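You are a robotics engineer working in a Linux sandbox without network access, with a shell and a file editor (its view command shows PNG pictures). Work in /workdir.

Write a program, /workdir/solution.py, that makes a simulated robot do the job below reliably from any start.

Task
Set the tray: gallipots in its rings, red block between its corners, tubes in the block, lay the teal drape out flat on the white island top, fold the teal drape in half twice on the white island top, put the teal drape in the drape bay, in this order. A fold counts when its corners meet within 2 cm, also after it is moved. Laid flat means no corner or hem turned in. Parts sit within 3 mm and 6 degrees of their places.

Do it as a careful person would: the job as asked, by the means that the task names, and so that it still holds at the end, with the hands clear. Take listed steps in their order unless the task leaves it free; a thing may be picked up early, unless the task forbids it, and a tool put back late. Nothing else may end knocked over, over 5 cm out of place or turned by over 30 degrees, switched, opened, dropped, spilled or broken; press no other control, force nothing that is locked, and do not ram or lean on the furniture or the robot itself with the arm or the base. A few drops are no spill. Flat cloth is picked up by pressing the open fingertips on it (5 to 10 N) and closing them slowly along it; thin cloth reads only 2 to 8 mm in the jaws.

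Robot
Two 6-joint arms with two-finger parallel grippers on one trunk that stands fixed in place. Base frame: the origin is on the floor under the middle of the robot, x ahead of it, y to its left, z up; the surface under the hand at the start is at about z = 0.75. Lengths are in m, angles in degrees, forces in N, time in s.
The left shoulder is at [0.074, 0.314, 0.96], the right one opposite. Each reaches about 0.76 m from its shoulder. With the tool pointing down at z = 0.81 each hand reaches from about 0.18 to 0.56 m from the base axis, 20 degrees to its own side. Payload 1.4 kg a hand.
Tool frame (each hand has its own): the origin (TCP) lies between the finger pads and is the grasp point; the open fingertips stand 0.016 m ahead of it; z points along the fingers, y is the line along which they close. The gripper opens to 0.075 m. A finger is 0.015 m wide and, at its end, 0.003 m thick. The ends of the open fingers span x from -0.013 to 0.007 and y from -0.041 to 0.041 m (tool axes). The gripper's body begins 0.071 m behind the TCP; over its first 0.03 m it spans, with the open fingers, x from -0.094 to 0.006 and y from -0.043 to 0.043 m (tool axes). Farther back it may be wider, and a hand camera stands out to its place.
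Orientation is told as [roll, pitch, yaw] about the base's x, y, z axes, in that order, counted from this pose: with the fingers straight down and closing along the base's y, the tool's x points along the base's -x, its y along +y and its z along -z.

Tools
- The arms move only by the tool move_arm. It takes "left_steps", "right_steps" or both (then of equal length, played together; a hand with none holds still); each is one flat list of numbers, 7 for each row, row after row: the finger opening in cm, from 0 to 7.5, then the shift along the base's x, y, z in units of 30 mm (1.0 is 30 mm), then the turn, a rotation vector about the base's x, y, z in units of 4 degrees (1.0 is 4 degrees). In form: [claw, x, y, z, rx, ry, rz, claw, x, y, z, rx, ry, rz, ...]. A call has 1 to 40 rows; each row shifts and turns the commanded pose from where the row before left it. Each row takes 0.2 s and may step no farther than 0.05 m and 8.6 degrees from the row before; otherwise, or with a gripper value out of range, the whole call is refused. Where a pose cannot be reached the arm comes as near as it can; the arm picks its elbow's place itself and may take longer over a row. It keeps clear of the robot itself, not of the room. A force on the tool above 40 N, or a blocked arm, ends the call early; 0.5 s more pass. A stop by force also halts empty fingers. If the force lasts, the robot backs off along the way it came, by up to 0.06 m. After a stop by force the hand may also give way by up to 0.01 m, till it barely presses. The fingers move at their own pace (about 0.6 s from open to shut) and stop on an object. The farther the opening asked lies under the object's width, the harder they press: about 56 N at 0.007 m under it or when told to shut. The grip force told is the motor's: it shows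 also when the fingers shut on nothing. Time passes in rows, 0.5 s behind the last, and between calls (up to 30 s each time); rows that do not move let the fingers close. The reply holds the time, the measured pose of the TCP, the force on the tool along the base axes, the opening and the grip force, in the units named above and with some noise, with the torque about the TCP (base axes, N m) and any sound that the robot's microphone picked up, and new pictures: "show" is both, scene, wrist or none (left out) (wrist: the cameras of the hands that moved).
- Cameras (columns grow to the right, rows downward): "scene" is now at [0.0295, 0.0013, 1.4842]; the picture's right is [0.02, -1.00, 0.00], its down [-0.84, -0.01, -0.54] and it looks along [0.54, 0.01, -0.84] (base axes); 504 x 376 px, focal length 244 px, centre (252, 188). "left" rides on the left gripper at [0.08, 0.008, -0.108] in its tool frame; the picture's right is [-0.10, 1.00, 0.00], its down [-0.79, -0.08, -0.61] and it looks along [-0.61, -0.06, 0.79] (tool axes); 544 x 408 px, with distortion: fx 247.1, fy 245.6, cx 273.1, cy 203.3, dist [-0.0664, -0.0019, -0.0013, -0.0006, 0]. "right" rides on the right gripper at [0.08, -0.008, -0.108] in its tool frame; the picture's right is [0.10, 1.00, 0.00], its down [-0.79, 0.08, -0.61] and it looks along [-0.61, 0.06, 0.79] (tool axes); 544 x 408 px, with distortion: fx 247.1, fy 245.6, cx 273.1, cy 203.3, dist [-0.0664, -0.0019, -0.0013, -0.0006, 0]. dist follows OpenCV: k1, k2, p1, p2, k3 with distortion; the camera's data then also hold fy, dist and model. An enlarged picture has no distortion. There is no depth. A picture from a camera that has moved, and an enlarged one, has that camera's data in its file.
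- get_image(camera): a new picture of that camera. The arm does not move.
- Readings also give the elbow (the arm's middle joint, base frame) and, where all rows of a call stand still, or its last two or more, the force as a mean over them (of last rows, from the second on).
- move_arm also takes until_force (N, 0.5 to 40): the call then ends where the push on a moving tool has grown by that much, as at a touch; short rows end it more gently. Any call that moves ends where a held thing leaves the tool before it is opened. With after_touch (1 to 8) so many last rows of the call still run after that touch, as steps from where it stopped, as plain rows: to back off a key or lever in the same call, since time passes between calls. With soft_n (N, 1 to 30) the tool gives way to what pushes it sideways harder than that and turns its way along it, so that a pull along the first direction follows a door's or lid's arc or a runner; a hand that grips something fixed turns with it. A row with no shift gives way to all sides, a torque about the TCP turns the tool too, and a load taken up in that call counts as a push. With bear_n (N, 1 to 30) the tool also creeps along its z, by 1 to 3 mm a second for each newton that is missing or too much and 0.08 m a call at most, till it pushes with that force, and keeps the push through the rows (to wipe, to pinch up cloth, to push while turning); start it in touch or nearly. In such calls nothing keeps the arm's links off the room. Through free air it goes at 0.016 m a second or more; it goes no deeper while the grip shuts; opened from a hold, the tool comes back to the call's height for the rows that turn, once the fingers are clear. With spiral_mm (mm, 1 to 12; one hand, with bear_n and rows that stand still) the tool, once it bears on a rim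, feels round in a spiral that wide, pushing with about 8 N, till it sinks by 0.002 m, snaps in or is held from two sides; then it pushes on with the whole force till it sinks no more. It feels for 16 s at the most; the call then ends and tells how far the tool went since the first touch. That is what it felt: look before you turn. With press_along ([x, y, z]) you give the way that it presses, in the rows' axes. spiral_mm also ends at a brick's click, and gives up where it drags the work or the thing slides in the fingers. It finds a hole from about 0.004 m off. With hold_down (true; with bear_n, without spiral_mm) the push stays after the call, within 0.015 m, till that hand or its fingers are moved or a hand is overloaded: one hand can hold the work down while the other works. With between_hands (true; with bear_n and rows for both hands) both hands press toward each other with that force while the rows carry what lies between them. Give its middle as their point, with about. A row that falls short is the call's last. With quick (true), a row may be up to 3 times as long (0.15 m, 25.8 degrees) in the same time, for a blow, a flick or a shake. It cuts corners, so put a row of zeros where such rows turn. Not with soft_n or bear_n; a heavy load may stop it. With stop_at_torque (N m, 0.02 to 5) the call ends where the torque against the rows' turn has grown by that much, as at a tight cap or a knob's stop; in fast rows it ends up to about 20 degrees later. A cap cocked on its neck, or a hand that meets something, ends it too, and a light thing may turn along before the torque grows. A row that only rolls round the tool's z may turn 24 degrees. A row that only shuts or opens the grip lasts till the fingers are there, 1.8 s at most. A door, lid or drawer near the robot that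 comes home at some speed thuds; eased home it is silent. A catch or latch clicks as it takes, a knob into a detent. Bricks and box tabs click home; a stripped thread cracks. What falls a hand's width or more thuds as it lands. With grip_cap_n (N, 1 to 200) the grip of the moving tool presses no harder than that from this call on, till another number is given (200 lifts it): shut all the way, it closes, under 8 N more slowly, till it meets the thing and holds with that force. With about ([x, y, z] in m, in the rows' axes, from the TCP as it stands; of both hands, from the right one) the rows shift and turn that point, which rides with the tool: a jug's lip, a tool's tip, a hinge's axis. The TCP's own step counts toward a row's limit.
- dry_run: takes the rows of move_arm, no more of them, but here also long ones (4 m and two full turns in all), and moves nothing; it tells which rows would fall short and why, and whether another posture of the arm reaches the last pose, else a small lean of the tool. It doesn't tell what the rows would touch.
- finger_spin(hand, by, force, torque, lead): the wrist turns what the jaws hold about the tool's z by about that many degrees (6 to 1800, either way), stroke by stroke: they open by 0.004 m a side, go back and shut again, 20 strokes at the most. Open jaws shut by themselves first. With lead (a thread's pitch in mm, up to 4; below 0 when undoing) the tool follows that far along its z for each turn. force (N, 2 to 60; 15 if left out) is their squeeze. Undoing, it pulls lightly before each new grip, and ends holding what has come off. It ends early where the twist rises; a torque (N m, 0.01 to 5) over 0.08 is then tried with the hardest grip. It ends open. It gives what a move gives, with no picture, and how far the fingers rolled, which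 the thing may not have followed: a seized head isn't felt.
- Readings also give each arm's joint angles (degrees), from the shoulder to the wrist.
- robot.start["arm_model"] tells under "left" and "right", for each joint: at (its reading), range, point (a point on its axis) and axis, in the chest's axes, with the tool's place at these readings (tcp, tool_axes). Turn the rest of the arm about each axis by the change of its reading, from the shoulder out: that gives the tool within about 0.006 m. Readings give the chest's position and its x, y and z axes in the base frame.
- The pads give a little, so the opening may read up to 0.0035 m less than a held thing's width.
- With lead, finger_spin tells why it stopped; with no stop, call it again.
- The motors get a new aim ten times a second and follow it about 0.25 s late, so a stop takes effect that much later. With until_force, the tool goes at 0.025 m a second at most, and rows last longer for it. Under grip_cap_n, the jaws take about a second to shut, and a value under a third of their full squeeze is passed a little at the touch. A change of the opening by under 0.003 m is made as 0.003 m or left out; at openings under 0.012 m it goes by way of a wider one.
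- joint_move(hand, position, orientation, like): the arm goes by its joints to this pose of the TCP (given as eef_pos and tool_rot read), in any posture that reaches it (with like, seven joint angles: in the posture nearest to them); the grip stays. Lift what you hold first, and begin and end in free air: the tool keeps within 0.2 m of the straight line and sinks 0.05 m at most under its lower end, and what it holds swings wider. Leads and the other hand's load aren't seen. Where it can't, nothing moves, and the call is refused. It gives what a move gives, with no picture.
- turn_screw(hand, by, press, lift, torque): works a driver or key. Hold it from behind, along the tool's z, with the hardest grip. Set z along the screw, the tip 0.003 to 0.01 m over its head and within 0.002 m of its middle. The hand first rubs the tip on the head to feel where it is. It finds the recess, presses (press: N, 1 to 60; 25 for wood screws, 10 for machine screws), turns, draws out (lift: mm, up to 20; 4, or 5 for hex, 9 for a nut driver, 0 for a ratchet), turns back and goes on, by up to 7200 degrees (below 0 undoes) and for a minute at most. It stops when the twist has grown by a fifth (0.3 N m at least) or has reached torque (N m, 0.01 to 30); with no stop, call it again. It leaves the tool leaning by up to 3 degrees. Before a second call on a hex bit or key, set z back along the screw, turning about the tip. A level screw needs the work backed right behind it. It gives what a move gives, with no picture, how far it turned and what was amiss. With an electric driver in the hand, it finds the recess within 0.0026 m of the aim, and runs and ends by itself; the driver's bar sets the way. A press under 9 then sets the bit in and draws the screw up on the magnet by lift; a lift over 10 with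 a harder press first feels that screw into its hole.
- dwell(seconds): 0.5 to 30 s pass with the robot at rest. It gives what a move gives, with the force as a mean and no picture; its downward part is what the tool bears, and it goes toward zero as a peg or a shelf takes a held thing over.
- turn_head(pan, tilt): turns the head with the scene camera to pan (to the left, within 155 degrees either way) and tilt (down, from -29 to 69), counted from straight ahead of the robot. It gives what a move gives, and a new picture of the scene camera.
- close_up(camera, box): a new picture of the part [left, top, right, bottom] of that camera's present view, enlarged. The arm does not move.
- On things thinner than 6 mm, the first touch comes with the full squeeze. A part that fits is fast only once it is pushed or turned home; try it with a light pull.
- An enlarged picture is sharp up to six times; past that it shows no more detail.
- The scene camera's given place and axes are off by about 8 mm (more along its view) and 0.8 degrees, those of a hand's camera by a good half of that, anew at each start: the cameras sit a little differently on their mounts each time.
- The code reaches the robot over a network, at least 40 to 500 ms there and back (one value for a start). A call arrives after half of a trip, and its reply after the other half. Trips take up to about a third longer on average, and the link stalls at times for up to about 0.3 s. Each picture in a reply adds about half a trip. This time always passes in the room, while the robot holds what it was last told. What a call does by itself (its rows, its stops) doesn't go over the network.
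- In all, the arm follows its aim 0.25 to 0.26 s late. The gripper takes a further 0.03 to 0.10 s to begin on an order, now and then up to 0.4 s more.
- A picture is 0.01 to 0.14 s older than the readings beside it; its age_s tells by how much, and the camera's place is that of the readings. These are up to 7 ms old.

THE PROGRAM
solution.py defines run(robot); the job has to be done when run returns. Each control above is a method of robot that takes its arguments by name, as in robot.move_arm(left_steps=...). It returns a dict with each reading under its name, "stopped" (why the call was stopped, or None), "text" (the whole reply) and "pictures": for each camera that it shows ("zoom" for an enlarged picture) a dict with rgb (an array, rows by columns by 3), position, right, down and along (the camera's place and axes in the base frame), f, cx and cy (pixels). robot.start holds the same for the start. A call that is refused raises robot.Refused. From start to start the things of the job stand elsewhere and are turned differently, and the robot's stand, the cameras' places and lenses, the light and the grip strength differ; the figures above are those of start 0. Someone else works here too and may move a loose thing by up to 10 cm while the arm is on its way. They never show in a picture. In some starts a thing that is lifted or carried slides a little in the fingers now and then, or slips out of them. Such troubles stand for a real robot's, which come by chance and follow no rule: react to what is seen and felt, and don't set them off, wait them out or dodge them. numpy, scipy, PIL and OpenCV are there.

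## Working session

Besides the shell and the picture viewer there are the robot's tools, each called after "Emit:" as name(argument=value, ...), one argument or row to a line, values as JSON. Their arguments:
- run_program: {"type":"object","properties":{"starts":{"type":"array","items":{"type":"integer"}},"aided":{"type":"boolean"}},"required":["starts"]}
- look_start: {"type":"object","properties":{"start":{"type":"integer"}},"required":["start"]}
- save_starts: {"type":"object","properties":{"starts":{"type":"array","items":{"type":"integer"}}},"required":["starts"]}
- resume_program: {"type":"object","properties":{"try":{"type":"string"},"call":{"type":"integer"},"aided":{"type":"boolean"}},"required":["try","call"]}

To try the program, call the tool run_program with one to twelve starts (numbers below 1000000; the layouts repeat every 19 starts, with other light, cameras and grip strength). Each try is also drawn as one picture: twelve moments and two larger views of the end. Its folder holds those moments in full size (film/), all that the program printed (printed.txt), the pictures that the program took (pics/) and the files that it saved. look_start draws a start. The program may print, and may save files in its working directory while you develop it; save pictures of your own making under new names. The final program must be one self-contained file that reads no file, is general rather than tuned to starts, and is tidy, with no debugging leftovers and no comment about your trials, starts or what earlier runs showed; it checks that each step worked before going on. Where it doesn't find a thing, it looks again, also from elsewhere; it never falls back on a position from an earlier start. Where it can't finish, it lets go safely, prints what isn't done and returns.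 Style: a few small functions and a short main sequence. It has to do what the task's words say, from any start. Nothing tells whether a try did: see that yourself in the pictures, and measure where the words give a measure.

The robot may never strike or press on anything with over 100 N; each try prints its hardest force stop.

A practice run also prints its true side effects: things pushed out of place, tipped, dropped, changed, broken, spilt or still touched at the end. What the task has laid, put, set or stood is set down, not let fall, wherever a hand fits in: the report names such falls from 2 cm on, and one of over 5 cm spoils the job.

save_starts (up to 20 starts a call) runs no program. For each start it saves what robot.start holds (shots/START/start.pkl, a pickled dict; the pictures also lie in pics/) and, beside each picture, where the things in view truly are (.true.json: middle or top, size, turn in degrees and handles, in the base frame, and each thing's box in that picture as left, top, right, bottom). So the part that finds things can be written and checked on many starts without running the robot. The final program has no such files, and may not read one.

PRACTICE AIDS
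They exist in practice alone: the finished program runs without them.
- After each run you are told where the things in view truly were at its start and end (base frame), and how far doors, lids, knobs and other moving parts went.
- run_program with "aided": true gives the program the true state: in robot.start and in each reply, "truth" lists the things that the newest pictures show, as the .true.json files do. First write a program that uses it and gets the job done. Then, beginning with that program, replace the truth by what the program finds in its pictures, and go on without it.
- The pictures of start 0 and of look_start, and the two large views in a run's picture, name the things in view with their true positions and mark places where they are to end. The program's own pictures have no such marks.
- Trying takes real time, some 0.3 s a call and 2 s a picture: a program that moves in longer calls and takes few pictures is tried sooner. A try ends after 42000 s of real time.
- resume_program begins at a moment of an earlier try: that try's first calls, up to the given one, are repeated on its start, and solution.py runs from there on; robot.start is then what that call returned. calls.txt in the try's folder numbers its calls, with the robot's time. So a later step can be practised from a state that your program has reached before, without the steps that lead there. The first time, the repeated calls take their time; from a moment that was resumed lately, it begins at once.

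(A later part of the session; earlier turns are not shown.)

```bash
cd /workdir && cat dev/p5_drape.py
```

```text
# ---------------------------------------------------------------- holding the drape by a hem

FINGER_END = 0.016
EMPTY = 0.0008                 # shut jaws that read less hold no cloth
TWO_LAYERS = (0.00205, 0.0036)  # what they read on two flat layers
BITE, BESIDE = 0.0365, 0.008   # a hem is taken with one finger so far inside it and one so far beside it
LEANS, ROLLS = np.arange(-36, 73, 6), np.arange(-42, 91, 6)
LOW_TILTS = [(lean, roll) for lean in range(0, 49, 6) for roll in (54, 48, 42)]


class Hold:
    """A hand's place on a hem, so far along it from a corner; `inward` points across the hem into the cloth."""

    def __init__(self, arm, corner, along, reach, inward, yaw=-90, lean=0):
        self.arm, self.corner, self.along, self.reach, self.inward = arm, corner, along, reach, inward
        self.yaw, self.lean, self.roll = yaw, lean, 0
        self.hem = self.start = corner    # the place as sighted, and where the fingers shut
        self.taken = 0                    # how far inside the hem they hold

    @property
    def tip(self):
        return placed(self.arm.pose, [0, 0, FINGER_END])

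    def pose(self, tip, lean, roll):
        """The tool's pose, leaning along the hem and rolled inwards about it, with the fingertips there."""
        unrolled = hand_pose(tip, heading(self.inward) + self.yaw, lean)
        axes = turn(np.cross(self.inward, UP) * np.radians(roll)) @ unrolled[:3, :3]
        return frame(tip - axes @ [0, 0, FINGER_END], axes)

    def place(self, corner):
        """Where the fingertips belong when the corner lies there."""
        return level(corner + (self.along + self.inward) * self.reach, TOP)

    def sight(self, view, doubt):
        """Finds the corner, and the hand's place on the hem, in a picture; tells whether both show."""
        points = teal_outline(view)
        corner = sight_corner(points, self.corner, self.along, self.inward, doubt) if self.reach else self.corner
        hem = None if corner is None else sight_hem(points, corner + self.along * self.reach, self.inward)
        if hem is not None:
            self.corner, self.hem = corner, level(hem, TOP)
        return hem is not None

    def ease(self, tips, roll, other, rolls=ROLLS, force=0):
        """The lean and roll nearest to the wanted ones that reach these places at ease beside the other arm."""
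        best = (np.inf, None)
        for cost, *tilt in sorted((1.5 * abs(a - self.lean) + abs(b - roll), a, b) for a in LEANS for b in rolls):
            if cost >= best[0]:
                break
            for tip in tips:
                cost += self.arm.strain(self.pose(tip, *tilt), other, force) / len(tips) if cost < best[0] else 0
            best = min(best, (cost, tilt), key=lambda option: option[0])
        if best[1] is None:
            raise Failed(f"the drape is out of the {self.arm.side} arm's reach")
        return best[1]


def look_at_hem(rig, hold, tilt):
    """Brings the hand over its place on the hem, and returns a picture that shows the corner."""
    arm = hold.arm
    for back, doubt in ((0.07, 0.04), (0.15, 0.12), (0.07, 0.04), (0.11, 0.04), (0.15, 0.04)):
        tip = level(hold.corner + hold.along * hold.reach + hold.inward * 0.01, TOP)
        away = unit(UP * 0.4 - hold.pose(tip, *hold.ease([tip], tilt, NO_BALLS))[:3, 2])
        over = tip + away * back
        rig.travel({arm: hold.pose(over, *hold.ease([tip + UP * 0.01, over], tilt, rig.hull_beside(arm)))})
        view = rig.look(arm)
        if hold.sight(view, doubt) and doubt < 0.05:
            return view
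    raise Slipped("the drape's hem was not where it had been seen")


def scoop(rig, hold):
    """Presses one fingertip on the cloth, and sweeps the hem up against it with the other."""
    arm, force = hold.arm, 10
    for bite in BITE + np.array([0, 0.003, 0.006, 0.009]):
        arm.opening = opening = bite + BESIDE
        widths = np.r_[np.arange(opening, 0.0115, -0.005), 0]
        tilts = np.degrees(0.0006 / np.maximum(widths, 0.02))
        view, aim = look_at_hem(rig, hold, tilts[0]), bite + 0.0015
        for excess in np.arange(0.002, 0.009, 0.001):
            tip = hold.hem + hold.inward * (aim - opening / 2)
            lean, _ = hold.ease([tip, tip + hold.inward * opening / 2], tilts[0], rig.hull_beside(arm), tilts[:1], force)
            lower = rig.press(arm, hold.pose(tip, lean, tilts[0]), force)
            view.refresh()
            hold.sight(view, 0.04)
            off = (hold.tip - hold.hem) @ hold.inward + opening / 2 - bite
            log('NOTE press', arm.side, round(lower, 4), 'lean', lean, 'off', round(off, 4), 'J3', round(np.degrees(arm.angles[2])))
            if abs(lower) < 0.004 and -0.0015 < off < excess:
                break
            aim -= np.clip(off / 2, -0.002, 0.002) * (abs(lower) < 0.004)
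        inner = level(hold.tip + hold.inward * opening / 2, TOP)
        poses = [hold.pose(inner - hold.inward * max(width, 0.003) / 2, lean, tilt) for width, tilt in zip(widths, tilts)]
        if rig.play({arm: arm.aims(poses[1:], -force * UP)}, {arm: widths[1:]}):
            rig.grip([arm], 0)
        poses = [shifted(pose, UP * 0.012) for pose in poses]
        rig.move({arm: poses[-1:]}, speed=0.05, learn=False)
        hold.taken = (inner - hold.hem) @ hold.inward
        log('NOTE scoop', arm.side, arm.width, 'taken', round(hold.taken, 4), 'reach', round((inner - hold.corner) @ hold.along, 4))
        if arm.width > EMPTY:
            hold.reach, hold.start, hold.lean = (inner - hold.corner) @ hold.along, inner, lean
            return
        rig.play({arm: arm.aims(poses[::-1], np.zeros(3))}, {arm: widths[::-1]})
        rig.move({arm: [shifted(poses[0], UP * 0.04)]})
    raise Failed("the drape's hem could not be picked up")


def gather(rig, hold, slant):
    """Sets a fingertip on the table on either side of a corner, and shuts them on all its layers."""
    arm, force = hold.arm, 9
    for hold.reach in hold.reach + np.array([0, 0.003, 0.006]):
        arm.opening, hold.lean = min(OPEN, 3 * hold.reach + 0.028), 6
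        view, hold.lean = look_at_hem(rig, hold, 0), slant
        for _ in range(4):
            lean, _ = hold.ease([hold.place(hold.corner)], 0, rig.hull_beside(arm), [0], force)
            lower = rig.press(arm, hold.pose(hold.place(hold.corner), lean, 0), force)
            view.refresh()
            hold.sight(view, 0.04)
            if max(abs(lower), apart(hold.tip, hold.place(hold.corner))) < 0.004:
                break
        pose, hold.start = hold.pose(level(hold.tip, TOP), lean, 0), level(hold.tip, TOP)
        widths = np.r_[np.arange(arm.opening - 0.008, 0.0115, -0.008), 0]
        if rig.play({arm: arm.aims([pose] * len(widths), -force * UP)}, {arm: widths}):
            rig.grip([arm], 0)
        log('NOTE key gather', arm.side[0], arm.width, 'lean', lean, ((hold.tip - hold.corner) @ np.c_[hold.inward, hold.along] * 1000).round())
        taken = (hold.tip - hold.corner) @ (hold.inward + hold.along) / 2
        rig.move({arm: [shifted(pose, UP * 0.012)]}, speed=0.05, learn=False)
        if arm.width > EMPTY:
            hold.reach, hold.taken, hold.lean = taken, taken, lean
            return
        rig.grip([arm], OPEN)
        rig.move({arm: [shifted(pose, UP * 0.05)]})
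    raise Failed("the drape's corner could not be picked up")


def lower_finger(hold, tilt, along, inward, up, opening=OPEN):
    """The pose of the rolled hand that has its lower fingertip so far along, inwards and up from the corner."""
    across = hold.inward * np.cos(np.radians(tilt[1])) + UP * np.sin(np.radians(tilt[1]))
    tip = level(hold.corner, TOP + up) + hold.along * along + hold.inward * inward
    return hold.pose(tip + across * (opening / 2 + 0.003), *tilt)


def easiest_tilt(rig, hold, steps):
    """The least strain with which the lower finger takes these steps, and the lean and roll for it."""
    other = rig.hull_beside(hold.arm) - [0, 0, 0, 0.008]
    return min((max(hold.arm.strain(lower_finger(hold, tilt, *step), other) for step in steps)
                + 0.1 * abs(tilt[0] - 24) - tilt[1], tilt) for tilt in LOW_TILTS)


def face_corner(rig, hold, last_step):
    """Sets the lower finger on the top in front of the corner, and finds the corner from there."""
    arm, points, beside = hold.arm, survey_drape(rig), (0.01, -0.028)
    arm.opening, hold.corner = OPEN, points[(points @ (hold.along + hold.inward)).argmin()]
    _, tilt = easiest_tilt(rig, hold, [(*beside, 0), last_step])
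    log('PEEK', _N[0]); log('NOTE trace', arm.side[0], tilt, mm(hold.corner[:2]))
    rig.travel({arm: lower_finger(hold, tilt, *beside, 0.05)})
    rig.feel_top(arm, lower_finger(hold, tilt, *beside, 0), 4)
    seen = sight_corner(teal_outline(rig.look(arm)), hold.corner, hold.along, hold.inward, 0.05)
    hold.corner = hold.corner if seen is None else seen


def slip_under(rig, hold, holder, depth, space):
    """Slides the lower finger under the hem beside the hand that holds it up; tells whether cloth covers it now."""
    arm, (far, aside) = hold.arm, (holder.tip - hold.corner) @ np.c_[hold.along, hold.inward]
    stroke, ways = np.array([(0, -0.042, 0.022), (0, -0.016, 0.018), (0, -0.011, 0.002), (-0.055, depth - 0.012, 0)]), []
    for along in far - space - np.array([0, 0.006, 0.015, 0.025, 0.035]):
        hem = (aside - holder.taken) * along / far
        steps, entry = stroke + (along, hem, 0), hold.corner + hold.along * along + hold.inward * hem
        strain, tilt = easiest_tilt(rig, hold, steps)
        ways.append((strain - 2000 * along, tilt, steps, level(entry, TOP + 0.008)))
    _, tilt, steps, guess = min(ways, key=lambda way: way[0])
    hold.lean, hold.roll = tilt
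    log('NOTE trace in', mm([far, aside, far - steps[0][0]]), tilt)
    if rig.move({arm: [shifted(arm.pose, UP * 0.015), lower_finger(hold, tilt, *steps[0])]}, 0.08):
        return False
    hem = sight_hem(teal_outline(rig.look(arm), guess[2]), guess, hold.inward, 0.04)
    log('PEEKB', _N[0]); log('NOTE key hem', None if hem is None else mm((hem - guess) @ hold.inward))
    poses = [shifted(lower_finger(hold, tilt, *step), 0 if hem is None else hem - guess) for step in steps]
    if rig.move({arm: poses[1:3]}, 0.06):
        return False
    log(TRUTH and log('PEEKS', rig.look(holder.arm).n) or None); log(TRUTH and log('PEEKD', rig.look(arm).n) or None)
    if rig.move({arm: poses[2:]}, 0.05, -0.6 * UP):
        return False
    view = rig.look(arm)
    log('PEEKE', _N[0])
    finger = [[(0, np.copysign(y, -arm.pose[2, 1]), 0.008) for y in np.linspace(0.035, 0.045, 11)]]
    return view.sample(teal_mask(view).astype(np.float32), placed(arm.pose, finger)).min() > 0.5


def raised(hold, height):
    """Where a hand holds its corner up so that the hem runs taut to the other corner."""
    return hold.start + (hold.inward + hold.along / 3) * height ** 2 / 0.2 + UP * height


def run_to_corner(rig, hold, holder, steps):
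    """Runs the lower finger along under the hem, slackens it and shuts the jaws; tells whether they hold two layers."""
    arm, (_, tilt) = hold.arm, easiest_tilt(rig, hold, [steps[0], steps[-1]])
    halfway = lower_finger(hold, np.mean([tilt, (hold.lean, hold.roll)], 0), 0.06, steps[0][1] + 0.006, 0.001)
    poses, (hold.lean, hold.roll) = [lower_finger(hold, tilt, *step) for step in steps], tilt
    if rig.move({arm: [halfway, poses[0]]}, speed=0.05, push=-1.5 * UP):
        return False
    log(TRUTH and log('PEEKC', rig.look(arm).n) or None)
    carry(rig, {holder: [holder.tip + holder.along * V('give', 0.01) - UP * V('sink', 0.008)]}, speed=0.05)
    if rig.play({arm: arm.aims(poses, np.zeros(3))}, {arm: [step[3] for step in steps]}):
        rig.grip([arm], 0)
    log('NOTE key traced', arm.side[0], arm.width); peek(rig, arm); pairs(rig, 't')
    return TWO_LAYERS[0] < arm.width < TWO_LAYERS[1]


def take_corner(rig, hold, holder, lift, space):
    """Takes a corner by its faces; the other hand holds the hem up so high, and so far from where the finger enters."""
    for height, depth in ((lift, 0.028), (lift + 0.004, 0.032)):
        steps = [(0.02, depth, 0.007 * (1 - width / OPEN), width) for width in (*np.arange(OPEN, 0.012, -0.01), 0)]
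        carry(rig, {holder: [raised(holder, height)]}, speed=0.08)
        face_corner(rig, hold, steps[-1])
        if slip_under(rig, hold, holder, depth, space) and run_to_corner(rig, hold, holder, steps):
            hold.reach, hold.taken, hold.start = 0.023, 0.014, level(hold.tip, TOP)
            return
        log('NOTE key missed')
        hold.arm.opening = max(hold.arm.opening, 0.02)
        way_out = np.array([[0, 0.005], [0.045, 0.01], [0.045, 0.07]]) @ [-hold.inward, UP]
        carry(rig, {hold: hold.tip + way_out}, speed=0.06)
        rest(rig, [hold.arm])
    raise Slipped("the drape's corner could not be taken between the fingers")


def carry(rig, ways, tilts=None, speed=0.12, push=(0, 0, 0)):
    """Takes the fingertips of each hold through its points, all in step; tilts holds yaw, lean and roll for each."""
    last, paths = {hold: hold.tip for hold in ways}, {hold.arm: [] for hold in ways}
    hulls = {arm: arm.hull(arm.angles + arm.offsets) for arm in rig.arms}
    for index, ends in enumerate(zip(*ways.values())):
        count = int(max(np.linalg.norm(end - last[hold]) for hold, end in zip(ways, ends)) / (0.6 * speed)) + 1
        for hold, tilt in zip(ways, np.broadcast_to(tilts[index], (2, 3)) if tilts else []):
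            hold.yaw, hold.lean, hold.roll = tilt
        for tips in np.linspace(list(last.values()), ends, count + 1)[1:]:
            for hold, tip in zip(ways, tips):
                arm, other = hold.arm, hulls[rig.other(hold.arm)]
                pose = hold.pose(tip, *hold.ease([tip], hold.roll, other))
                paths[arm].append(pose)
                hulls[arm] = arm.hull(arm.solve(pose)[0] + arm.offsets)
        last = dict(zip(ways, ends))
    if rig.move(paths, speed=speed, push=push) or any(hold.arm.opening == 0 and hold.arm.width < EMPTY for hold in ways):
        raise Slipped("the drape slipped out of the fingers")


def settle_tips(rig, ends):
    for _ in range(2):
        off = {hold: [end] for hold, end in ends.items() if np.linalg.norm(end - hold.tip) > 0.0015}
        if off:
            carry(rig, off)


def let_go(rig, ends, opening=0.06, stroke=()):
    """Opens the fingers at these places just over the top, so that the hem unrolls, and withdraws by way of a stroke."""
    settle_tips(rig, ends)
    log(note_release(rig, ends))
    arms = [hold.arm for hold in ends]
    rig.grip(arms, opening, round(opening / 0.02))
    way = np.array([*stroke, (0.03, 0.09)] if stroke else [(0, 0.06), (0, 0.11)])
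    carry(rig, {hold: level(hold.tip, TOP) + way @ [hold.inward, UP] for hold in ends}, speed=0.06 if stroke else 0.12)
    rest(rig, arms)


def rest(rig, arms):
    for arm in arms[::-1]:
        rig.travel({arm: rest_pose(arm)})


# ---------------------------------------------------------------- sliding the drape under the fingertips
< truncated lines 270-324 >
..., 0, 20), (-90, 0, 60)])
    rim = placed(tray, TRAY_RIM).min(0)
    corner = level([max(0.262, rim[0] - 0.017), rim[1] - 0.037], TOP)
    span, run = DRAPE[1] + 0.006 - holds[0].reach - holds[1].reach, 0.625 - corner[0]
    for hold in holds:
        hold.inward, hold.lean = toward(0), 0
    ends = {hold: corner + [hold.taken, -holds[0].reach - aside, 0] for hold, aside in zip(holds, (0, span))}
    carry(rig, {hold: [end + [run - 0.135, 0, high]] for hold, end in ends.items()}, [(-90, 0, 75)])
    rig.call("dwell", seconds=1.5)
    log(hang(rig))
    path = np.array([[run, 0, high], [run, 0, high - V('drop', 0.026)], [run, 0, high - 0.07], [run - 0.025, 0, run - 0.025],
                     [0.2, 0, 0.225], [0.04, 0, 0.07]])
    tilts = [(-90, 0, roll) for roll in (75, 75, 75, 70, 45, 36)]
    carry(rig, {hold: end + path for hold, end in ends.items()}, tilts, speed=0.23)
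    ends = {hold: end + [0.006, 0, 0.028] for hold, end in ends.items()}
    carry(rig, {hold: [end] for hold, end in ends.items()}, speed=0.08)
    let_go(rig, ends)


def draw_out(rig, arm, corners, length, inset, farthest):
    """Draws the second of three corners away from the first if a ridge keeps their side short of its length."""
    inwards, short = unit(corners[::2] - corners[1]), length - apart(*corners[:2])
    if short > 0.012:
        log('NOTE key draw', arm.side[0], mm(short))
        slide_cloth(rig, arm, corners[1] + inset @ inwards, -inwards[0] * min(short - 0.004, farthest))
        rest(rig, [arm])


def lay_flat(rig, tray):
    for _ in range(4):
        spread(rig, tray)
        ends = four_corners(survey_drape(rig))
        for arm, order in zip(rig.arms, ([3, 0, 1], [2, 1, 0])):
            draw_out(rig, arm, ends[order], FLAT[0], [0.015, 0.025], 0.01)
        points = survey_drape(rig)
        log('PEEK', _N[0]); corners(); log('NOTE key blunt', np.array(blunt_corners(points)).astype(int))
        if has_size(points, FLAT, 0.013) and not any(blunt_corners(points)):
            return
    raise Failed("the drape would not lie flat")


def far_corner(view, hold, guess, doubts):
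    """The corner that lies across the cloth from this hold, as near to the guess as it shows; or None."""
    points = teal_outline(view)
    sightings = [sight_corner(points, guess, hold.along, -hold.inward, doubt) for doubt in doubts]
    return next((corner for corner in sightings if corner is not None), None)


def near_holds(rig, reach, yaw=-90):
    left, right, far_right, far_left = four_corners(survey_drape(rig))
    way = unit(far_left + far_right - left - right)
    across = np.cross(way, UP)
    return [Hold(*place, reach, way, yaw) for place in zip(rig.arms, (left, right), (across, -across))]


class Fold:
    """Two held corners on their way to the free ones; leads tell how far aside and short of these to let go."""

    def __init__(self, rig, holds, length, leads):
        self.rig, self.holds, self.leads, self.way = rig, holds, leads, holds[0].inward
        self.length, self.taken = length, np.mean([hold.taken for hold in holds])
        self.half = length / 2 - 0.018 - self.taken
        self.free, self.unseen = {}, set(holds)

    def draw_up(self, far, tilts):
        """Lifts the held corners till the free ones are drawn to this distance from the robot."""
        near = np.mean([hold.corner[0] for hold in self.holds])
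        ahead, high = 0.25 - near - self.taken, self.length + 0.325 - self.taken - far
        rise = np.array([[0, 0.06], [ahead, self.half], [ahead, high], [ahead + 0.03, self.half]]) @ [self.way, UP]
        carry(self.rig, {hold: hold.start + hold.along * 0.003 + rise for hold in self.holds}, tilts)
        self.free = {hold: hold.corner + self.way * (far - near) for hold in self.holds}
        self.look()

    def sight(self, hold, view, doubts=(0.06, 0.1)):
        """Looks for the corner on which this hold is to land; one that has not been seen yet is taken to move with it."""
        corner = far_corner(view, hold, self.free[hold], doubts)
        log(note_free(hold, corner, self.free))
        if corner is not None:
            self.unseen, shift = self.unseen - {hold}, corner - self.free[hold]
            for other in self.unseen | {hold}:
                self.free[other] = self.free[other] + shift

    def ends(self, height):
        return {hold: level(self.free[hold], TOP + height)
                + hold.along * (hold.reach + aside) - self.way * (hold.taken + short)
                for hold, (aside, short) in zip(self.holds, self.leads)}

    def close_in(self, stages, tilts=None):
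        """Takes the hands through places so far short of their ends and so high."""
        path = np.array(stages) @ [-self.way, UP]
        carry(self.rig, {hold: end + path for hold, end in self.ends(0).items()}, tilts, 0.09)

    def look(self):
        for hold in self.holds[::-1]:
            self.sight(hold, self.rig.look(hold.arm))
        log(peek_held(self))

    def lay_over(self, *stages):
        for stage in stages:
            self.close_in([self.half * np.array(stage)])
            self.look()

    def feel(self):
        """Touches the lower half with each hand, to learn how high the hands really are."""
        for hold in self.holds:
            pose = hold.arm.pose
            self.rig.feel_top(hold.arm, shifted(pose, UP * (TOP + 0.006 - hold.tip[2])), 4)
            self.rig.move({hold.arm: [pose]}, speed=0.05, learn=False)

    def home_in(self, height):
        """Lands by the right hand's sight of the loose corners, anew from above if far off; returns the hands' ends."""
        descent = [*self.half * np.array([(0.7, 0.9), (0.33, 0.5)]), (0.022, 0.035)]
        right, stages = self.holds[1], descent[-1:]
        for tries_left in range(3, -1, -1):
            self.close_in([*stages, (0, height)])
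            points = teal_outline(self.rig.look(right.arm))
            points = points[apart(points, self.free[right]) < 0.055]
            if not len(points):
                break
            corner, lean = points[(points @ (right.along - self.way / 2)).argmin()], right.arm.pose[:3, 2] @ right.along
            end = corner + right.along * (0.0105 + 0.035 * lean) - self.way * (0.036 - 0.018 * lean)
            shift, off = level(end - self.ends(0)[right], 0), apart(end, right.tip)
            self.free = {hold: corner + shift for hold, corner in self.free.items()}
            log('NOTE key home', mm(end - right.tip)[:2])
            if off < 0.004:
                break
            stages = descent if off > 0.008 and tries_left > 1 else []
        return self.ends(height)


def check_size(rig, sides, play, fault):
    if not has_size(survey_drape(rig), sides, play):
        raise Failed(fault)


def flip_hem(rig, spot, way, clear):
    """Pins the cloth with one fingertip, and opens the other one along it to push a turned hem over."""
    arm, force, widths = rig.left if spot[1] > -0.08 else rig.right, 7, np.linspace(0.015, OPEN, 13)
    hold, tilts = Hold(arm, spot, np.cross(way, UP), 0, way), np.degrees(clear / widths)
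    lean, _ = hold.ease([spot, spot + way * 0.06], tilts[-1], rig.hull_beside(arm), tilts[-1:], force)
    poses = [hold.pose(level(spot, CLOTH) + way * width / 2, lean, tilt) for width, tilt in zip(widths, tilts)]
    arm.opening = widths[0]
    rig.travel({arm: shifted(poses[0], UP * 0.04)})
    rig.feel_top(arm, poses[0], force)
    rig.play({arm: arm.aims(poses[1:], -force * UP)}, {arm: widths[1:]})
    log(TRUTH and log('PEEKL', rig.look(arm).n) or None)
    way_out = np.array([[0, 0.007], [0.02, 0.009], [0.02, 0.05]]) @ [way, UP]
    carry(rig, {hold: level(hold.tip, CLOTH) + way_out}, speed=0.05)
    rest(rig, [arm])


def unroll_hem(rig):
    """Turns the hem of the folded drape's upper half out, wherever it has stayed turned back."""
    for share, clear in ((30, 0.0015), (85, 0.0008), (50, 0.0003), (15, 0), (70, -0.0005), (30, -0.001), (None, None)):
        view, points = picture_drape(rig)
        corners = four_corners(points)
        lip, way = turned_hem(view, corners), unit([-1, -1, 1, 1] @ corners)
        if not len(lip):
            return
        log('NOTE key lip', len(lip)); log('PEEK', _N[0]); pairs(None, 'key')
        if share:
            asides, backs = ((lip - corners[3]) @ np.c_[np.cross(way, UP), -way]).T
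            aside = np.percentile(asides, share, method="nearest")
            back = np.percentile(backs[np.abs(asides - aside) < 0.02], 85) + 0.028
            spot = corners[3] + np.cross(way, UP) * np.clip(aside, 0.025, DRAPE[1] - 0.025) - way * back
            flip_hem(rig, spot, way, clear)
    raise Failed("the drape's hem stays turned back")


def fold_once(rig, tray):
    holds = near_holds(rig, 0.015)
    for hold in holds[::-1]:
        scoop(rig, hold)
    fold = Fold(rig, holds, DRAPE[0], V('leads1', [(0.001, 0.013), (0.006, -0.0025)]))
    fold.draw_up(max(0.46, tray[0, 3] + 0.145), [(-90, 0, 0)] * 4)
    fold.lay_over((0.5, 0.7), (0.27, 0.5))
    fold.close_in([(0.02, 0.047), (0, 0.027)], [[(-90, 30, roll), (-90, 0, roll)] for roll in (-18, -30)])
    let_go(rig, fold.ends(0.027))
    unroll_hem(rig)
    check_size(rig, DRAPE / [2, 1], 0.025, "the corners of the first fold do not meet")


def left_bound(tray):
    """How far to the left the folded drape may swing, well clear of the tray and within both hands' reach."""
    return placed(tray, TRAY_RIM)[:, 1].min() / 3 - 0.035


def turn_strip(rig, tray):
    """Turns the folded drape to the right by a quarter, sliding it under the fingertips of both hands."""
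    corners = four_corners(survey_drape(rig))
    turned = heading(max([[1, -1, -1, 1], [-1, -1, 1, 1]] @ corners, key=np.linalg.norm)) - 90
    knots = np.add(V('knots', [[0.42, -0.235, -30], [0.445, -0.215, -60], [0.455, -0.165, -94]]), [0, left_bound(tray), 0])
    knots = np.vstack([[*corners.mean(0)[:2], turned], knots[[*(knots[:2, 2] < turned), True]]])
    path = np.vstack([knots[0], *(np.linspace(a, b, 4)[1:] for a, b in zip(knots, knots[1:]))])
    lefts, rights = np.swapaxes([placed(upright(level(place, CLOTH), place[2]), V('spots', [[-0.075, 0.075, 0], [0.01, -0.128, 0]]))
                                 for place in path], 0, 1)
    left = touch_cloth(rig, rig.left, lefts[0], 4, 0.004, V('left_yaw', -18), roll=V('left_roll', 24))
    right = touch_cloth(rig, rig.right, rights[0], 4, 0.004, V('turn_yaw', 75), lean=12)
    tilts = [[(left.yaw + angle * V('follow', 1.25), 0, V('left_roll', 24)), (right.yaw + angle, 12, 0)] for angle in path[1:, 2] - path[0, 2]]
    carry(rig, {left: lefts[1:], right: rights[1:]}, tilts, V('turn_speed', 0.08), -4 * UP)
    lift_fingers(rig, [left, right])
    rest(rig, rig.arms)


def make_room(rig, tray):
    """Slides the turned strip away, so that both hands fit in at its near end."""
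    corners = four_corners(survey_drape(rig))
    shift = [min(0.43, tray[0, 3] + 0.11) - corners[:2, 0].min(), left_bound(tray) - 0.085 - corners[0, 1], 0]
    slide_cloth(rig, rig.right, corners.mean(0) - [0, 0.016, 0], shift)
    rest(rig, [rig.right])
    draw_out(rig, rig.right, four_corners(survey_drape(rig))[:3], STRIP[1], [0.06, 0.045], 0.05)
    check_size(rig, STRIP, 0.04, "the first fold came apart as the drape was turned")


def take_end(rig):
    """Takes both corners at the near end of the strip by their faces: each hand holds the end up for the other."""
    holds = left, right = near_holds(rig, 0.012, -45)
    corners, right.yaw = [hold.corner for hold in holds], 90
    gather(rig, left, V('slant', 30))
    carry(rig, {left: [raised(left, height) for height in (0.02, 0.035, 0.046)]},
          [(-55, 42, 0), (-72, 48, 0), (-90, 60, -12)], 0.1)
    take_corner(rig, right, left, V('lift', 0.045), V('space', 0.026))
    carry(rig, {left: [raised(left, 0.035), raised(left, 0.012) - left.inward * 0.012],
                right: [raised(right, 0.025), raised(right, 0.04)]},
          [[(-70, 36, 0), (90, 36, 30)], [(-45, 30, 0), (90, 54, 0)]], 0.08)
    let_go(rig, {left: left.tip}, 0.05)
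    log(pairs(rig, 'g'))
    left.yaw = -90
    take_corner(rig, left, right, 0.044, 0.042)
    left.reach = max(0.036, apart(*corners) - right.reach - apart(left.tip, right.tip) - 0.022)
    log('NOTE key reach', mm([left.reach, apart(*corners), apart(left.tip, right.tip)]))
    for hold, corner in zip(holds, corners):
        hold.corner, hold.start = corner, hold.place(corner)
    return holds


def fold_again(rig, tray):
    make_room(rig, tray)
    tilts = [[(-90, 24, roll), (90, 24, roll)] for roll in (24, 0, 0, 0, -24, -36)]
    fold = Fold(rig, take_end(rig), DRAPE[1], V('leads2', [(0.003, 0.023), (0.002, 0.012)]))
    fold.draw_up(0.46, tilts[:4])
    log(None); BOX[0] = fold.free[fold.holds[1]] + [[0.07, 0.25, 0], [-0.19, -0.08, 0]]
    fold.lay_over((0.54, 0.7), (0.33, 0.5))
    fold.close_in([(0.022, 0.035), (0.012, 0.018)], tilts[4:])
    fold.feel()
    fold.lay_over((0.33, 0.5))
    let_go(rig, fold.home_in(0.018), 0.04, [(0.02, 0.022), (0.035, 0.037)])
    log('PEEKZ', rig.zoom(BOX.pop()).n); BOX.append(None)
    check_size(rig, DRAPE[::-1] / 2, 0.032, "the corners of the second fold do not meet")


def press_crease(rig):
    """Presses the open fingertips on the crease, all along it."""
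    points = survey_drape(rig)
    left, right = four_corners(points)[:2]
    along, last = unit(right - left), apart(left, right) - OPEN - 0.016
    for start in (0, 0.025, 0.05, last):
        spot = left + along * (start + OPEN / 2 + 0.008)
        edge = sight_hem(points, spot, np.cross(UP, along))
        spot = (spot if edge is None else edge) + np.cross(UP, along) * 0.008
        lift_fingers(rig, [touch_cloth(rig, rig.right, spot, 8, opening=OPEN, yaw=heading(along) + 90)])
    rest(rig, [rig.right])


def stow(rig, tray):
    """Slides the packet beside the bay, and draws it over the rim by the corner where its creases meet."""
    press_crease(rig)
    corners = four_corners(survey_drape(rig))
    log(pairs(None, 'key p', FOUR))
    slide_cloth(rig, rig.right, corners.mean(0), level(placed(tray, BAY + [-0.01, -0.2, 0]), CLOTH) - corners[0])
    rest(rig, [rig.right])
    hold = near_holds(rig, V('stow_reach', 0.014), -45)[0]
    log(pairs(None, 'key s', FOUR))
    gather(rig, hold, 42)
    log(pairs(rig, 'key h', FOUR))
    path = placed(tray, BAY + [[0.035, -0.19, 0.04], [0.07, -0.125, 0.05], [0.045, -0.02, 0.04], [0.005, 0.058, 0.03],
                               [-0.073, V('bay_y', 0.089), 0.014]])
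    carry(rig, {hold: path}, [(yaw, 24, 0) for yaw in (-58, -78, -74, -65, -54)], 0.08)
    log(pairs(rig, 'key c', FOUR))
    let_go(rig, {hold: path[-1]})
    points = placed(np.linalg.inv(tray), survey_drape(rig)) - BAY
    log('NOTE key bay', mm(points.min(0)[:2]), mm(points.max(0)[:2])); pairs(None, 'key b', FOUR)
    if np.abs(points[:, :2]).max() > BAY_HALF + 0.025:
        raise Failed("the drape does not lie within its bay")
```

```bash
cd /workdir && sed -n 268,326p dev/p5_drape.py; cat dev/p4_drape_sight.py dev/p6_main.py
```

```text
# ---------------------------------------------------------------- sliding the drape under the fingertips

def touch_cloth(rig, arm, point, force, opening=0.012, yaw=None, lean=0, roll=0):
    """Presses the fingertips on the cloth, rolled away from the shoulder by so much, and returns the hand's place."""
    tip, bearing = level(point, CLOTH), arm.bearing(point)
    hold = Hold(arm, tip, toward(bearing + 90), 0, toward(bearing), 0 if yaw is None else yaw - bearing, lean)
    pose = hold.pose(tip, *hold.ease([tip, tip + UP * 0.04], roll, rig.hull_beside(arm), [roll], force))
    arm.opening = opening
    rig.travel({arm: shifted(pose, UP * 0.04)})
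    rig.feel_top(arm, pose, force)
    return hold


def lift_fingers(rig, holds):
    carry(rig, {hold: hold.tip + np.outer([0.012, 0.045], UP) for hold in holds}, speed=0.08)


def slide_cloth(rig, arm, point, shift):
    """Presses the fingertips on the cloth and slides it along."""
    hold = touch_cloth(rig, arm, point, 5)
    end, way = hold.tip + shift, unit(shift)
    for lead in (0, 1, 1):
        short = (end - hold.tip) @ way
        if short > 0.002:
            carry(rig, {hold: [end + way * short * lead]}, speed=0.04, push=5 * (0.5 * way - UP))
    lift_fingers(rig, [hold])


# ---------------------------------------------------------------- spreading, folding and stowing the drape

def within_reach(rig):
    """The ends of the drape's near hem, after they have been pushed clear of the robot."""
    for _ in range(3):
        left, right = near_hem(survey_drape(rig))
        across = unit(left - right)
        ends = [(rig.left, left, -across), (rig.right, right, across)]
        close = [(arm, end, along) for arm, end, along in ends if end[0] < 0.258]
        for arm, end, along in close:
            slide_cloth(rig, arm, end + np.cross(across, UP) * 0.05 + along * 0.05, toward(0) * (0.28 - end[0]))
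            rest(rig, [arm])
        if not close:
            return left, right
    raise Failed("the drape's hem lies too near the robot")


def spread(rig, tray):
    """Lifts the drape by its near hem till it hangs free, swings it out and lays it down towards the robot."""
    left, right = within_reach(rig)
    across = unit(left - right)
    inward = np.cross(across, UP)
    holds = [Hold(rig.left, left, -across, 0.015, inward), Hold(rig.right, right, across, 0.015, inward)]
    for hold in holds:
        scoop(rig, hold)
    high = DRAPE[0] - holds[0].taken + V('clear', 0.045)
    carry(rig, {hold: [hold.start + inward * 0.1 + UP * 0.17, hold.start + inward * 0.12 + UP * high] for hold in holds},
          [(-90, 0, 20), (-90, 0, 60)])
    rim = placed(tray, TRAY_RIM).min(0)
    corner = level([max(0.262, rim[0] - 0.017), rim[1] - 0.037], TOP)


# ---------------------------------------------------------------- seeing the drape

CLOTH = TOP + 0.002                 # height of the drape's hems
DRAPE = np.array([0.412, 0.353])    # its length and width
FLAT = np.array([0.415, 0.353])     # the sides of its outline as it lies open
STRIP = np.array([0.362, 0.199])    # the same once it is folded and turned


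def teal_mask(view):
    """The drape's pixels, with those that its sheen makes pale."""
    red, green, blue = colours(view)
    hue, strength = (blue < 1.12 * green) & (blue > red), (green - red - 4) / (green + red + 1)
    _, labels = cv2.connectedComponents((hue & (strength > 0.075)).astype(np.uint8))
    sure = np.bincount(labels[hue & (strength > 0.22)], minlength=labels.max() + 1)
    return (sure > np.maximum(20, 0.02 * np.bincount(labels.ravel())))[labels] & (labels > 0)


def teal_outline(view, z=CLOTH):
    """Points along the drape's outline, where it shows against something light."""
    mask = teal_mask(view)
    if mask.sum() < 100:
        return np.zeros((0, 3))
    pixels = outline(view, mask, view.rgb[..., 0])
    lightest = cv2.dilate(colours(view)[0], np.ones((17, 17)))[tuple(np.round(pixels).astype(int).T[::-1])]
    return view.on_level(pixels[lightest > 1.3 * np.median(view.rgb[..., 0][mask]) + 15], z)


def picture_drape(rig):
    """An enlarged picture of the drape from the head, and the drape's outline in it."""
    for view in head_views(rig):
        patches = [view.on_level(pixels_of(blob), CLOTH) for blob in blobs(teal_mask(view), 300)]
        patch = next((patch for patch in patches if np.linalg.norm(patch.mean(0)[:2]) < 0.85), None)
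        if patch is not None and view.shows(view.project(patch)).all():
            hull = cv2.convexHull(flat_points(patch))
            close = rig.zoom(np.vstack([patch + [0.03, 0.03, 0], patch - [0.03, 0.03, 0]]))
            points = teal_outline(close)
            points = points[[cv2.pointPolygonTest(hull, point, True) > -0.015 for point in flat_points(points)]]
            if len(points) > 100:
                return close, points
    raise Failed("the drape was not found")


def survey_drape(rig):
    return picture_drape(rig)[1]


def near_hem(points):
    """The left and right ends of the widest side that faces the robot and is about straight."""
    hull = cv2.approxPolyDP(cv2.convexHull(flat_points(points)), 0.005, True)[:, 0]
    hull = np.c_[hull, np.full(len(hull), CLOTH)]
    sides = [(a, b) for a in hull for b in hull
             if a[1] > b[1] and ((a - hull) @ np.cross(unit(a - b), UP)).max() < 0.022]
    return max(sides, key=lambda side: side[0][1] - side[1][1])


def four_corners(points):
    """The corners of an outline: near left, near right, far right and far left."""
    yaw = wrapped(cv2.minAreaRect(flat_points(points))[2], 90)
    return np.array([points[(points @ toward(yaw + angle)).argmax()] for angle in (135, 225, 315, 45)])


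def side_lengths(corners):
    return np.linalg.norm(corners - np.roll(corners, -1, axis=0), axis=1)


def sight_corner(points, guess, along, inward, doubt):
    """The corner of an outline, near the guess, from which its sides run these two ways; or None."""
    near = points[np.linalg.norm((points - guess)[:, :2], axis=1) < doubt + 0.015]
    if not len(near):
        return None
    tip = corner = near[(near @ (along + inward)).argmin()]
    for way, across in ((along, inward), (inward, along)):
        run, aside = (points - tip) @ way, (points - tip) @ across
        aside = aside[(np.abs(run - 0.02) < 0.011) & (np.abs(aside + 0.4 * run) < run)]
        if len(aside) < 3:
            return None
        corner = corner + across * np.median(aside)
    return corner if apart(corner, guess) < doubt else None


def sight_hem(points, guess, inward, doubt=0.03):
    """The point of an outline that lies straight in or out from the guess; or None."""
    depth, aside = (points - guess) @ inward, (points - guess) @ np.cross(UP, inward)
    depth = depth[(np.abs(aside) < 0.025) & (np.abs(depth) < doubt)]
    return guess + inward * np.median(depth) if len(depth) >= 6 else None


def has_size(points, sides, play):
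    """Whether an outline is a rectangle with these sides, ahead and across, so that nothing is turned in or out."""
    corners = four_corners(points)
    polygon = flat_points(corners)
    astray = np.percentile([abs(cv2.pointPolygonTest(polygon, point, True)) for point in flat_points(points)], 99)
    log('NOTE size', ((side_lengths(corners) - np.tile(sides[::-1], 2)) * 1000).round(), round(astray * 1000))
    return max(*np.abs(side_lengths(corners) - np.tile(sides[::-1], 2)), astray - 0.005) < play


def blunt_corners(points):
    """Tells for each corner whether its tip is turned in."""
    corners = four_corners(points)
    return [np.ptp(points[(points - corner) @ way < 0.006] @ np.cross(UP, way)) > 0.023
            for corner, way in zip(corners, unit(corners.mean(0) - corners))]


def turned_hem(view, corners):
    """Points where the upper half of the folded drape has an edge well short of the far side."""
    back = unit([1, 1, -1, -1] @ corners)
    grid = np.linspace(corners[3], corners[2], 300)[12:-12] + np.arange(0.025, 0.095, 0.001)[:, None, None] * back
    shade = cv2.blur(np.log(view.sample(colours(view)[1], grid) + 10), (7, 1))
    edges = np.abs(shade[3:] - shade[:-3]) > 0.1
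    return grid[3:][edges & (edges.any(0).sum() > 20)]


# ---------------------------------------------------------------- the job

def set_down(rig):
    holding = [arm for arm in rig.arms if arm.opening == 0 and arm.width > EMPTY]
    if holding:
        ends = {arm: [shifted(arm.pose, UP * min(0, TOP + 0.028 - arm.point[2]))] for arm in holding}
        rig.move(ends, 0.06, until_force=15)
        rig.grip(holding, min(OPEN, holding[0].width + 0.04), 2)


def clear_hands(rig):
    """Sets down whatever the hands hold, and takes them clear."""
    for step in (lambda: set_down(rig), lambda: withdraw(rig, rig.right), lambda: withdraw(rig, rig.left)):
        try:
            step()
        except (Failed, rig.robot.Refused):
            for arm in rig.arms:
                arm.aim = arm.angles


JOB = [("set the tray", set_tray),
       ("lay the drape out flat", lay_flat),
       ("fold the drape in half", fold_once),
       ("turn it for the second fold", turn_strip),
       ("fold it in half again", fold_again),
       ("put the drape in its bay", stow)]


def attempt(rig, tray, step):
    """Takes a step, and begins it anew with clear hands if something gets away."""
    for _ in range(2):
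        try:
            return step(rig, tray)
        except Slipped:
            log('NOTE key RETRY', sys.exc_info()[1])
            clear_hands(rig)
    return step(rig, tray)


def run(robot):
    rig, to_do = Rig(robot), list(JOB)
    try:
        tray = get_bearings(rig)
        while to_do:
            attempt(rig, tray, to_do[0][1])
            log(stage(rig, tray, to_do[0][1].__name__))
            del to_do[0]
    except (Failed, robot.Refused) as trouble:
        log(failed())
        clear_hands(rig)
        print(f"Stopped because {trouble}. Not done: {', '.join(name for name, _ in to_do)}.")
```

```bash
cd /workdir && cat dev/d0.py | head -150; cat tmp/w5.py; cat tmp/x1.py
```

```text
FREE=[None]; BOX=[None]; P={}
def V(name,default): return P.get(name,default)
NAMES={GALLIPOT:'steel gallipot',BLOCK:'red tube block',TUBE:'flushing tube'}
def check(part,tray,pose):
    if not TRUTH: return
    O=level(np.array(TRUTH['transfer tray'][0]['centre'])+[-0.1277,-0.0012,0],FLOOR); c=placed(np.linalg.inv(tray)@pose,UP*part.size[2]/2)
    if part is TUBE: O=np.array(TRUTH['red tube block'][0]['centre'])-UP*0.014-CORNERS
    t=min(TRUTH[NAMES[part]],key=lambda t:np.linalg.norm(t['centre']-O-c))
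    log('NOTE    true-est',((t['centre']-O-c)*1000).round(1),'tilt',t['tilt'])
def failed():
    import traceback; e=sys.exc_info()[1]; log('NOTE FAILED',repr(e),[(fr.name,fr.lineno) for fr in traceback.extract_tb(e.__traceback__)])
def guarded(f):
    def run(robot):
        try: f(robot)
        except Exception: failed()
    return run
def mm(v): return (np.asarray(v)*1000).round().astype(int).tolist()
FOUR=((0,3),(1,3),(2,3)); TWO=((0,3),(1,2))
def pairs(rig,name,ps=TWO):
    if not TRUTH: return
    c=corners(rig); log('NOTE',name,[mm(c[a]-c[b]) for a,b in ps],'max',int(1000*max(np.linalg.norm(c[a]-c[b]) for a,b in (ps if len(ps)==2 else [(i,j) for i in range(4) for j in range(i)]))))
def note_free(hold,corner,free):
    if not TRUTH: return
    c=np.array(TRUTH['teal drape'][0]['own_corners']); true=c[np.linalg.norm(c-free[hold],axis=1).argmin()]
    log('NOTE free',hold.arm.side,None if corner is None else (mm((corner-free[hold])[:2]),mm((corner-true)[:2])))
def note_release(rig,ends):
    if TRUTH: corners(rig)
    f=FREE[0]; FREE[0]=None
    if BOX[0] is not None: log('PEEKM', rig.zoom(BOX[0]).n); log('PEEKR', rig.look(rig.right).n)
    log('NOTE release',[(mm(h.tip-(f[h] if f else 0)),'took',mm([h.taken,h.reach]),'z',h.arm.pose[:3,2].round(2).tolist(),'y',h.arm.pose[:3,1].round(2).tolist()) for h in ends])
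def peek(rig,arm):
    if TRUTH: log('PEEKW',rig.zoom(placed(arm.pose,[[0,0.06,0.05],[0,-0.06,0.05],[0,0,-0.03]]),arm).n)
def hang(rig):
    if TRUTH:
        c=corners(rig); m=c[:2].mean(0); log('NOTE key hang',mm(c[:2,2]-TOP),'C',mm(c[2]-level(c[1],TOP)),'D',mm(c[3]-level(c[0],TOP))); log('PEEKH',_N[0])
def stage(rig,tray,name):
    name='turned' if name=='turn_strip' else name
    ps=dict(lay_flat=((0,1),(3,2)),fold_once=TWO,turned=TWO,fold_again=FOUR,fold_strip=FOUR,stow=FOUR).get(name)
    if ps:
        if name=='stow': survey_drape(rig)
        if name!='lay_flat': log('PEEK',_N[0])
        pairs(None,name,ps)
    dump(rig,name,tray=tray)
def set_tubes(rig,tray):
    for arm in rig.arms: arm.obstacles = np.vstack([rim_balls(tray), *(part.balls(tray @ frame(place)) for part, place in PLACES)]) + [0, 0, 0, 0.003]
def resumed(robot):
    rig,st=restore(robot); return rig,st['tray'],st['name']
def chain(rig,tray,*steps):
    for f in steps: f(rig,tray); stage(rig,tray,f.__name__)
LAYOUTS={0: [0.434, -0.245], 1: [0.413, -0.225], 2: [0.353, -0.274], 3: [0.429, -0.178], 4: [0.443, -0.259], 5: [0.461, -0.187], 6: [0.432, -0.176], 7: [0.428, -0.198], 8: [0.418, -0.247], 9: [0.462, -0.344], 10: [0.485, -0.261], 11: [0.469, -0.171], 12: [0.436, -0.18], 13: [0.36, -0.146], 14: [0.379, -0.332], 15: [0.414, -0.339], 16: [0.407, -0.274], 17: [0.376, -0.252], 18: [0.411, -0.253]}
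def layout(robot):
    c=np.array([t for t in robot.start['truth'] if t['name']=='teal drape'][0]['centre'][:2])
    return min(LAYOUTS,key=lambda k:np.linalg.norm(c-LAYOUTS[k]))
main=run; run=guarded(main)
def peek_held(fold):
    h=fold.holds[1]
    if fold.length<0.4: log('PEEKG',fold.rig.zoom(h.tip+np.outer([-0.06,0.06],[1,1,0])).n)
exec(open('/workdir/tmp/dev.py').read())
import re,warnings; warnings.simplefilter('ignore')
def log(*a): pass
np.set_printoptions(precision=0); X=[]; N=[]
tr=lambda v:np.array(v.d['truth']['teal drape'][0]['own_corners'])[:,:3]
for d in sorted(sum((glob.glob(f'/workdir/runs/{r}*') for r in sys.argv[1:]),[])):
    run=d.split('/')[-1]; T=open(d+'/log.txt').read()
    if 'PEEKR' not in T or 'NOTE fold_again' not in T or 'DRAPE' not in T or run=='138_start110': continue
    r=lv(run,int(re.findall(r'PEEKR (\d+)',T)[-1])); tool=r.d['arms'][1]; tip=placed(tool,[0,0,.016]); way=unit(level(tool[:3,1],0)); way*=np.sign(way[0]); al=np.cross(UP,way); M=np.c_[way,al,UP]*1000
    F=np.array(eval(re.findall(r'DRAPE (\[\[.*?\]\])',T[:T.index('NOTE fold_again')])[-1]))/1000; p=teal_outline(r); p=p[apart(p,tip+way*.029-al*.023)<.06]
    e=p[(p@(al-0.5*way)).argmin()]; c=tr(r); ltip=placed(r.d['arms'][0],[0,0,.016])
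    i=T.rindex('NOTE key traced r'); j=T[:i].rindex('NOTE trace r'); nc=int(re.findall(r'PEEKC (\d+)',T[:i])[-1]); g=lv(run,[k for k in views(run) if k>nc][1]); gt=g.d['arms'][1]; gw=unit(level(gt[:3,1],0)); gw*=np.sign(gw[0]); ga=np.cross(UP,gw)
    res=((F[1:3].mean(0)-F[[0,3]].mean(0))-(tip-e))@M
    x=dict(resx=res[0],resy=res[1],lean=np.degrees(np.arcsin(tool[:3,2]@al)),roll=np.degrees(np.arcsin(abs(tool[2,1]))),tlean=np.degrees(np.arcsin(gt[:3,2]@ga)),troll=np.degrees(np.arcsin(abs(gt[2,1]))),x=tip[0]*1000,y=tip[1]*1000,way=heading(way),span=apart(ltip,tip)*1000,skew=(ltip-tip)@way*1000,w=r.d['width']*1e4,slack=int(run[:3])>=141,eD=((e-c[3])@M)[1],BCtip=((c[1:3].mean(0)-tip)@M)[1],rel=((F[1:3]-c[1:3]).mean(0)@M)[1],offx=(tip-e)@way*1000,offy=(tip-e)@al*1000)
    X.append(list(x.values())); N.append(run)
pickle.dump((N,list(x),np.array(X,float)),open('/workdir/tmp/w5.pkl','wb'))
X=np.array(X,float); np.set_printoptions(precision=2); print(len(X))
for k,a,b,m,s in zip(x,np.corrcoef(X.T)[0],np.corrcoef(X.T)[1],X.mean(0),X.std(0)): print(f'{k:6} {m:7.1f} {s:6.1f}  {a:5.2f} {b:5.2f}')
for sl in (0,1):
    for L in (18,24,30,36,42,48):
        k=(X[:,12]==sl)&(abs(X[:,2]-L)<3)
        if k.any(): print(sl,L,X[k,1].mean().round(1),np.sort(X[k,1]).round().astype(int).tolist(),'| x',X[k,0].mean().round(1))
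exec(open('/workdir/tmp/dev.py').read())
import re
def log(*a): pass
ims=[]
for a in sys.argv[1:]:
    run=a.replace('_','_start'); T=open(f'/workdir/runs/{run}/log.txt').read()
    g=[int(x) for x in re.findall(r'PEEKG (\d+)',T)]; n=lambda k:int(re.findall(rf'PEEK{k} (\d+)',T)[-1])
    i=T.index('NOTE key gather l'); s=[k for k in views(run) if k<int(re.findall(r'#(\d+)',T[:i])[-1]) and not lv(run,k).d['side']][-1]
    for k in (s,g[0],g[-1],n('R'),n('Z')):
        v=lv(run,k); im=bgr(v)
        if not v.d['side']:
            c=np.array(v.d['truth']['teal drape'][0]['own_corners'])[:,:3]
        im=cv2.resize(im,(400,300),interpolation=cv2.INTER_AREA); cv2.putText(im,f'{a}#{k}',(3,12),0,0.42,(0,0,255)); ims.append(im)
tile(ims,5)
```

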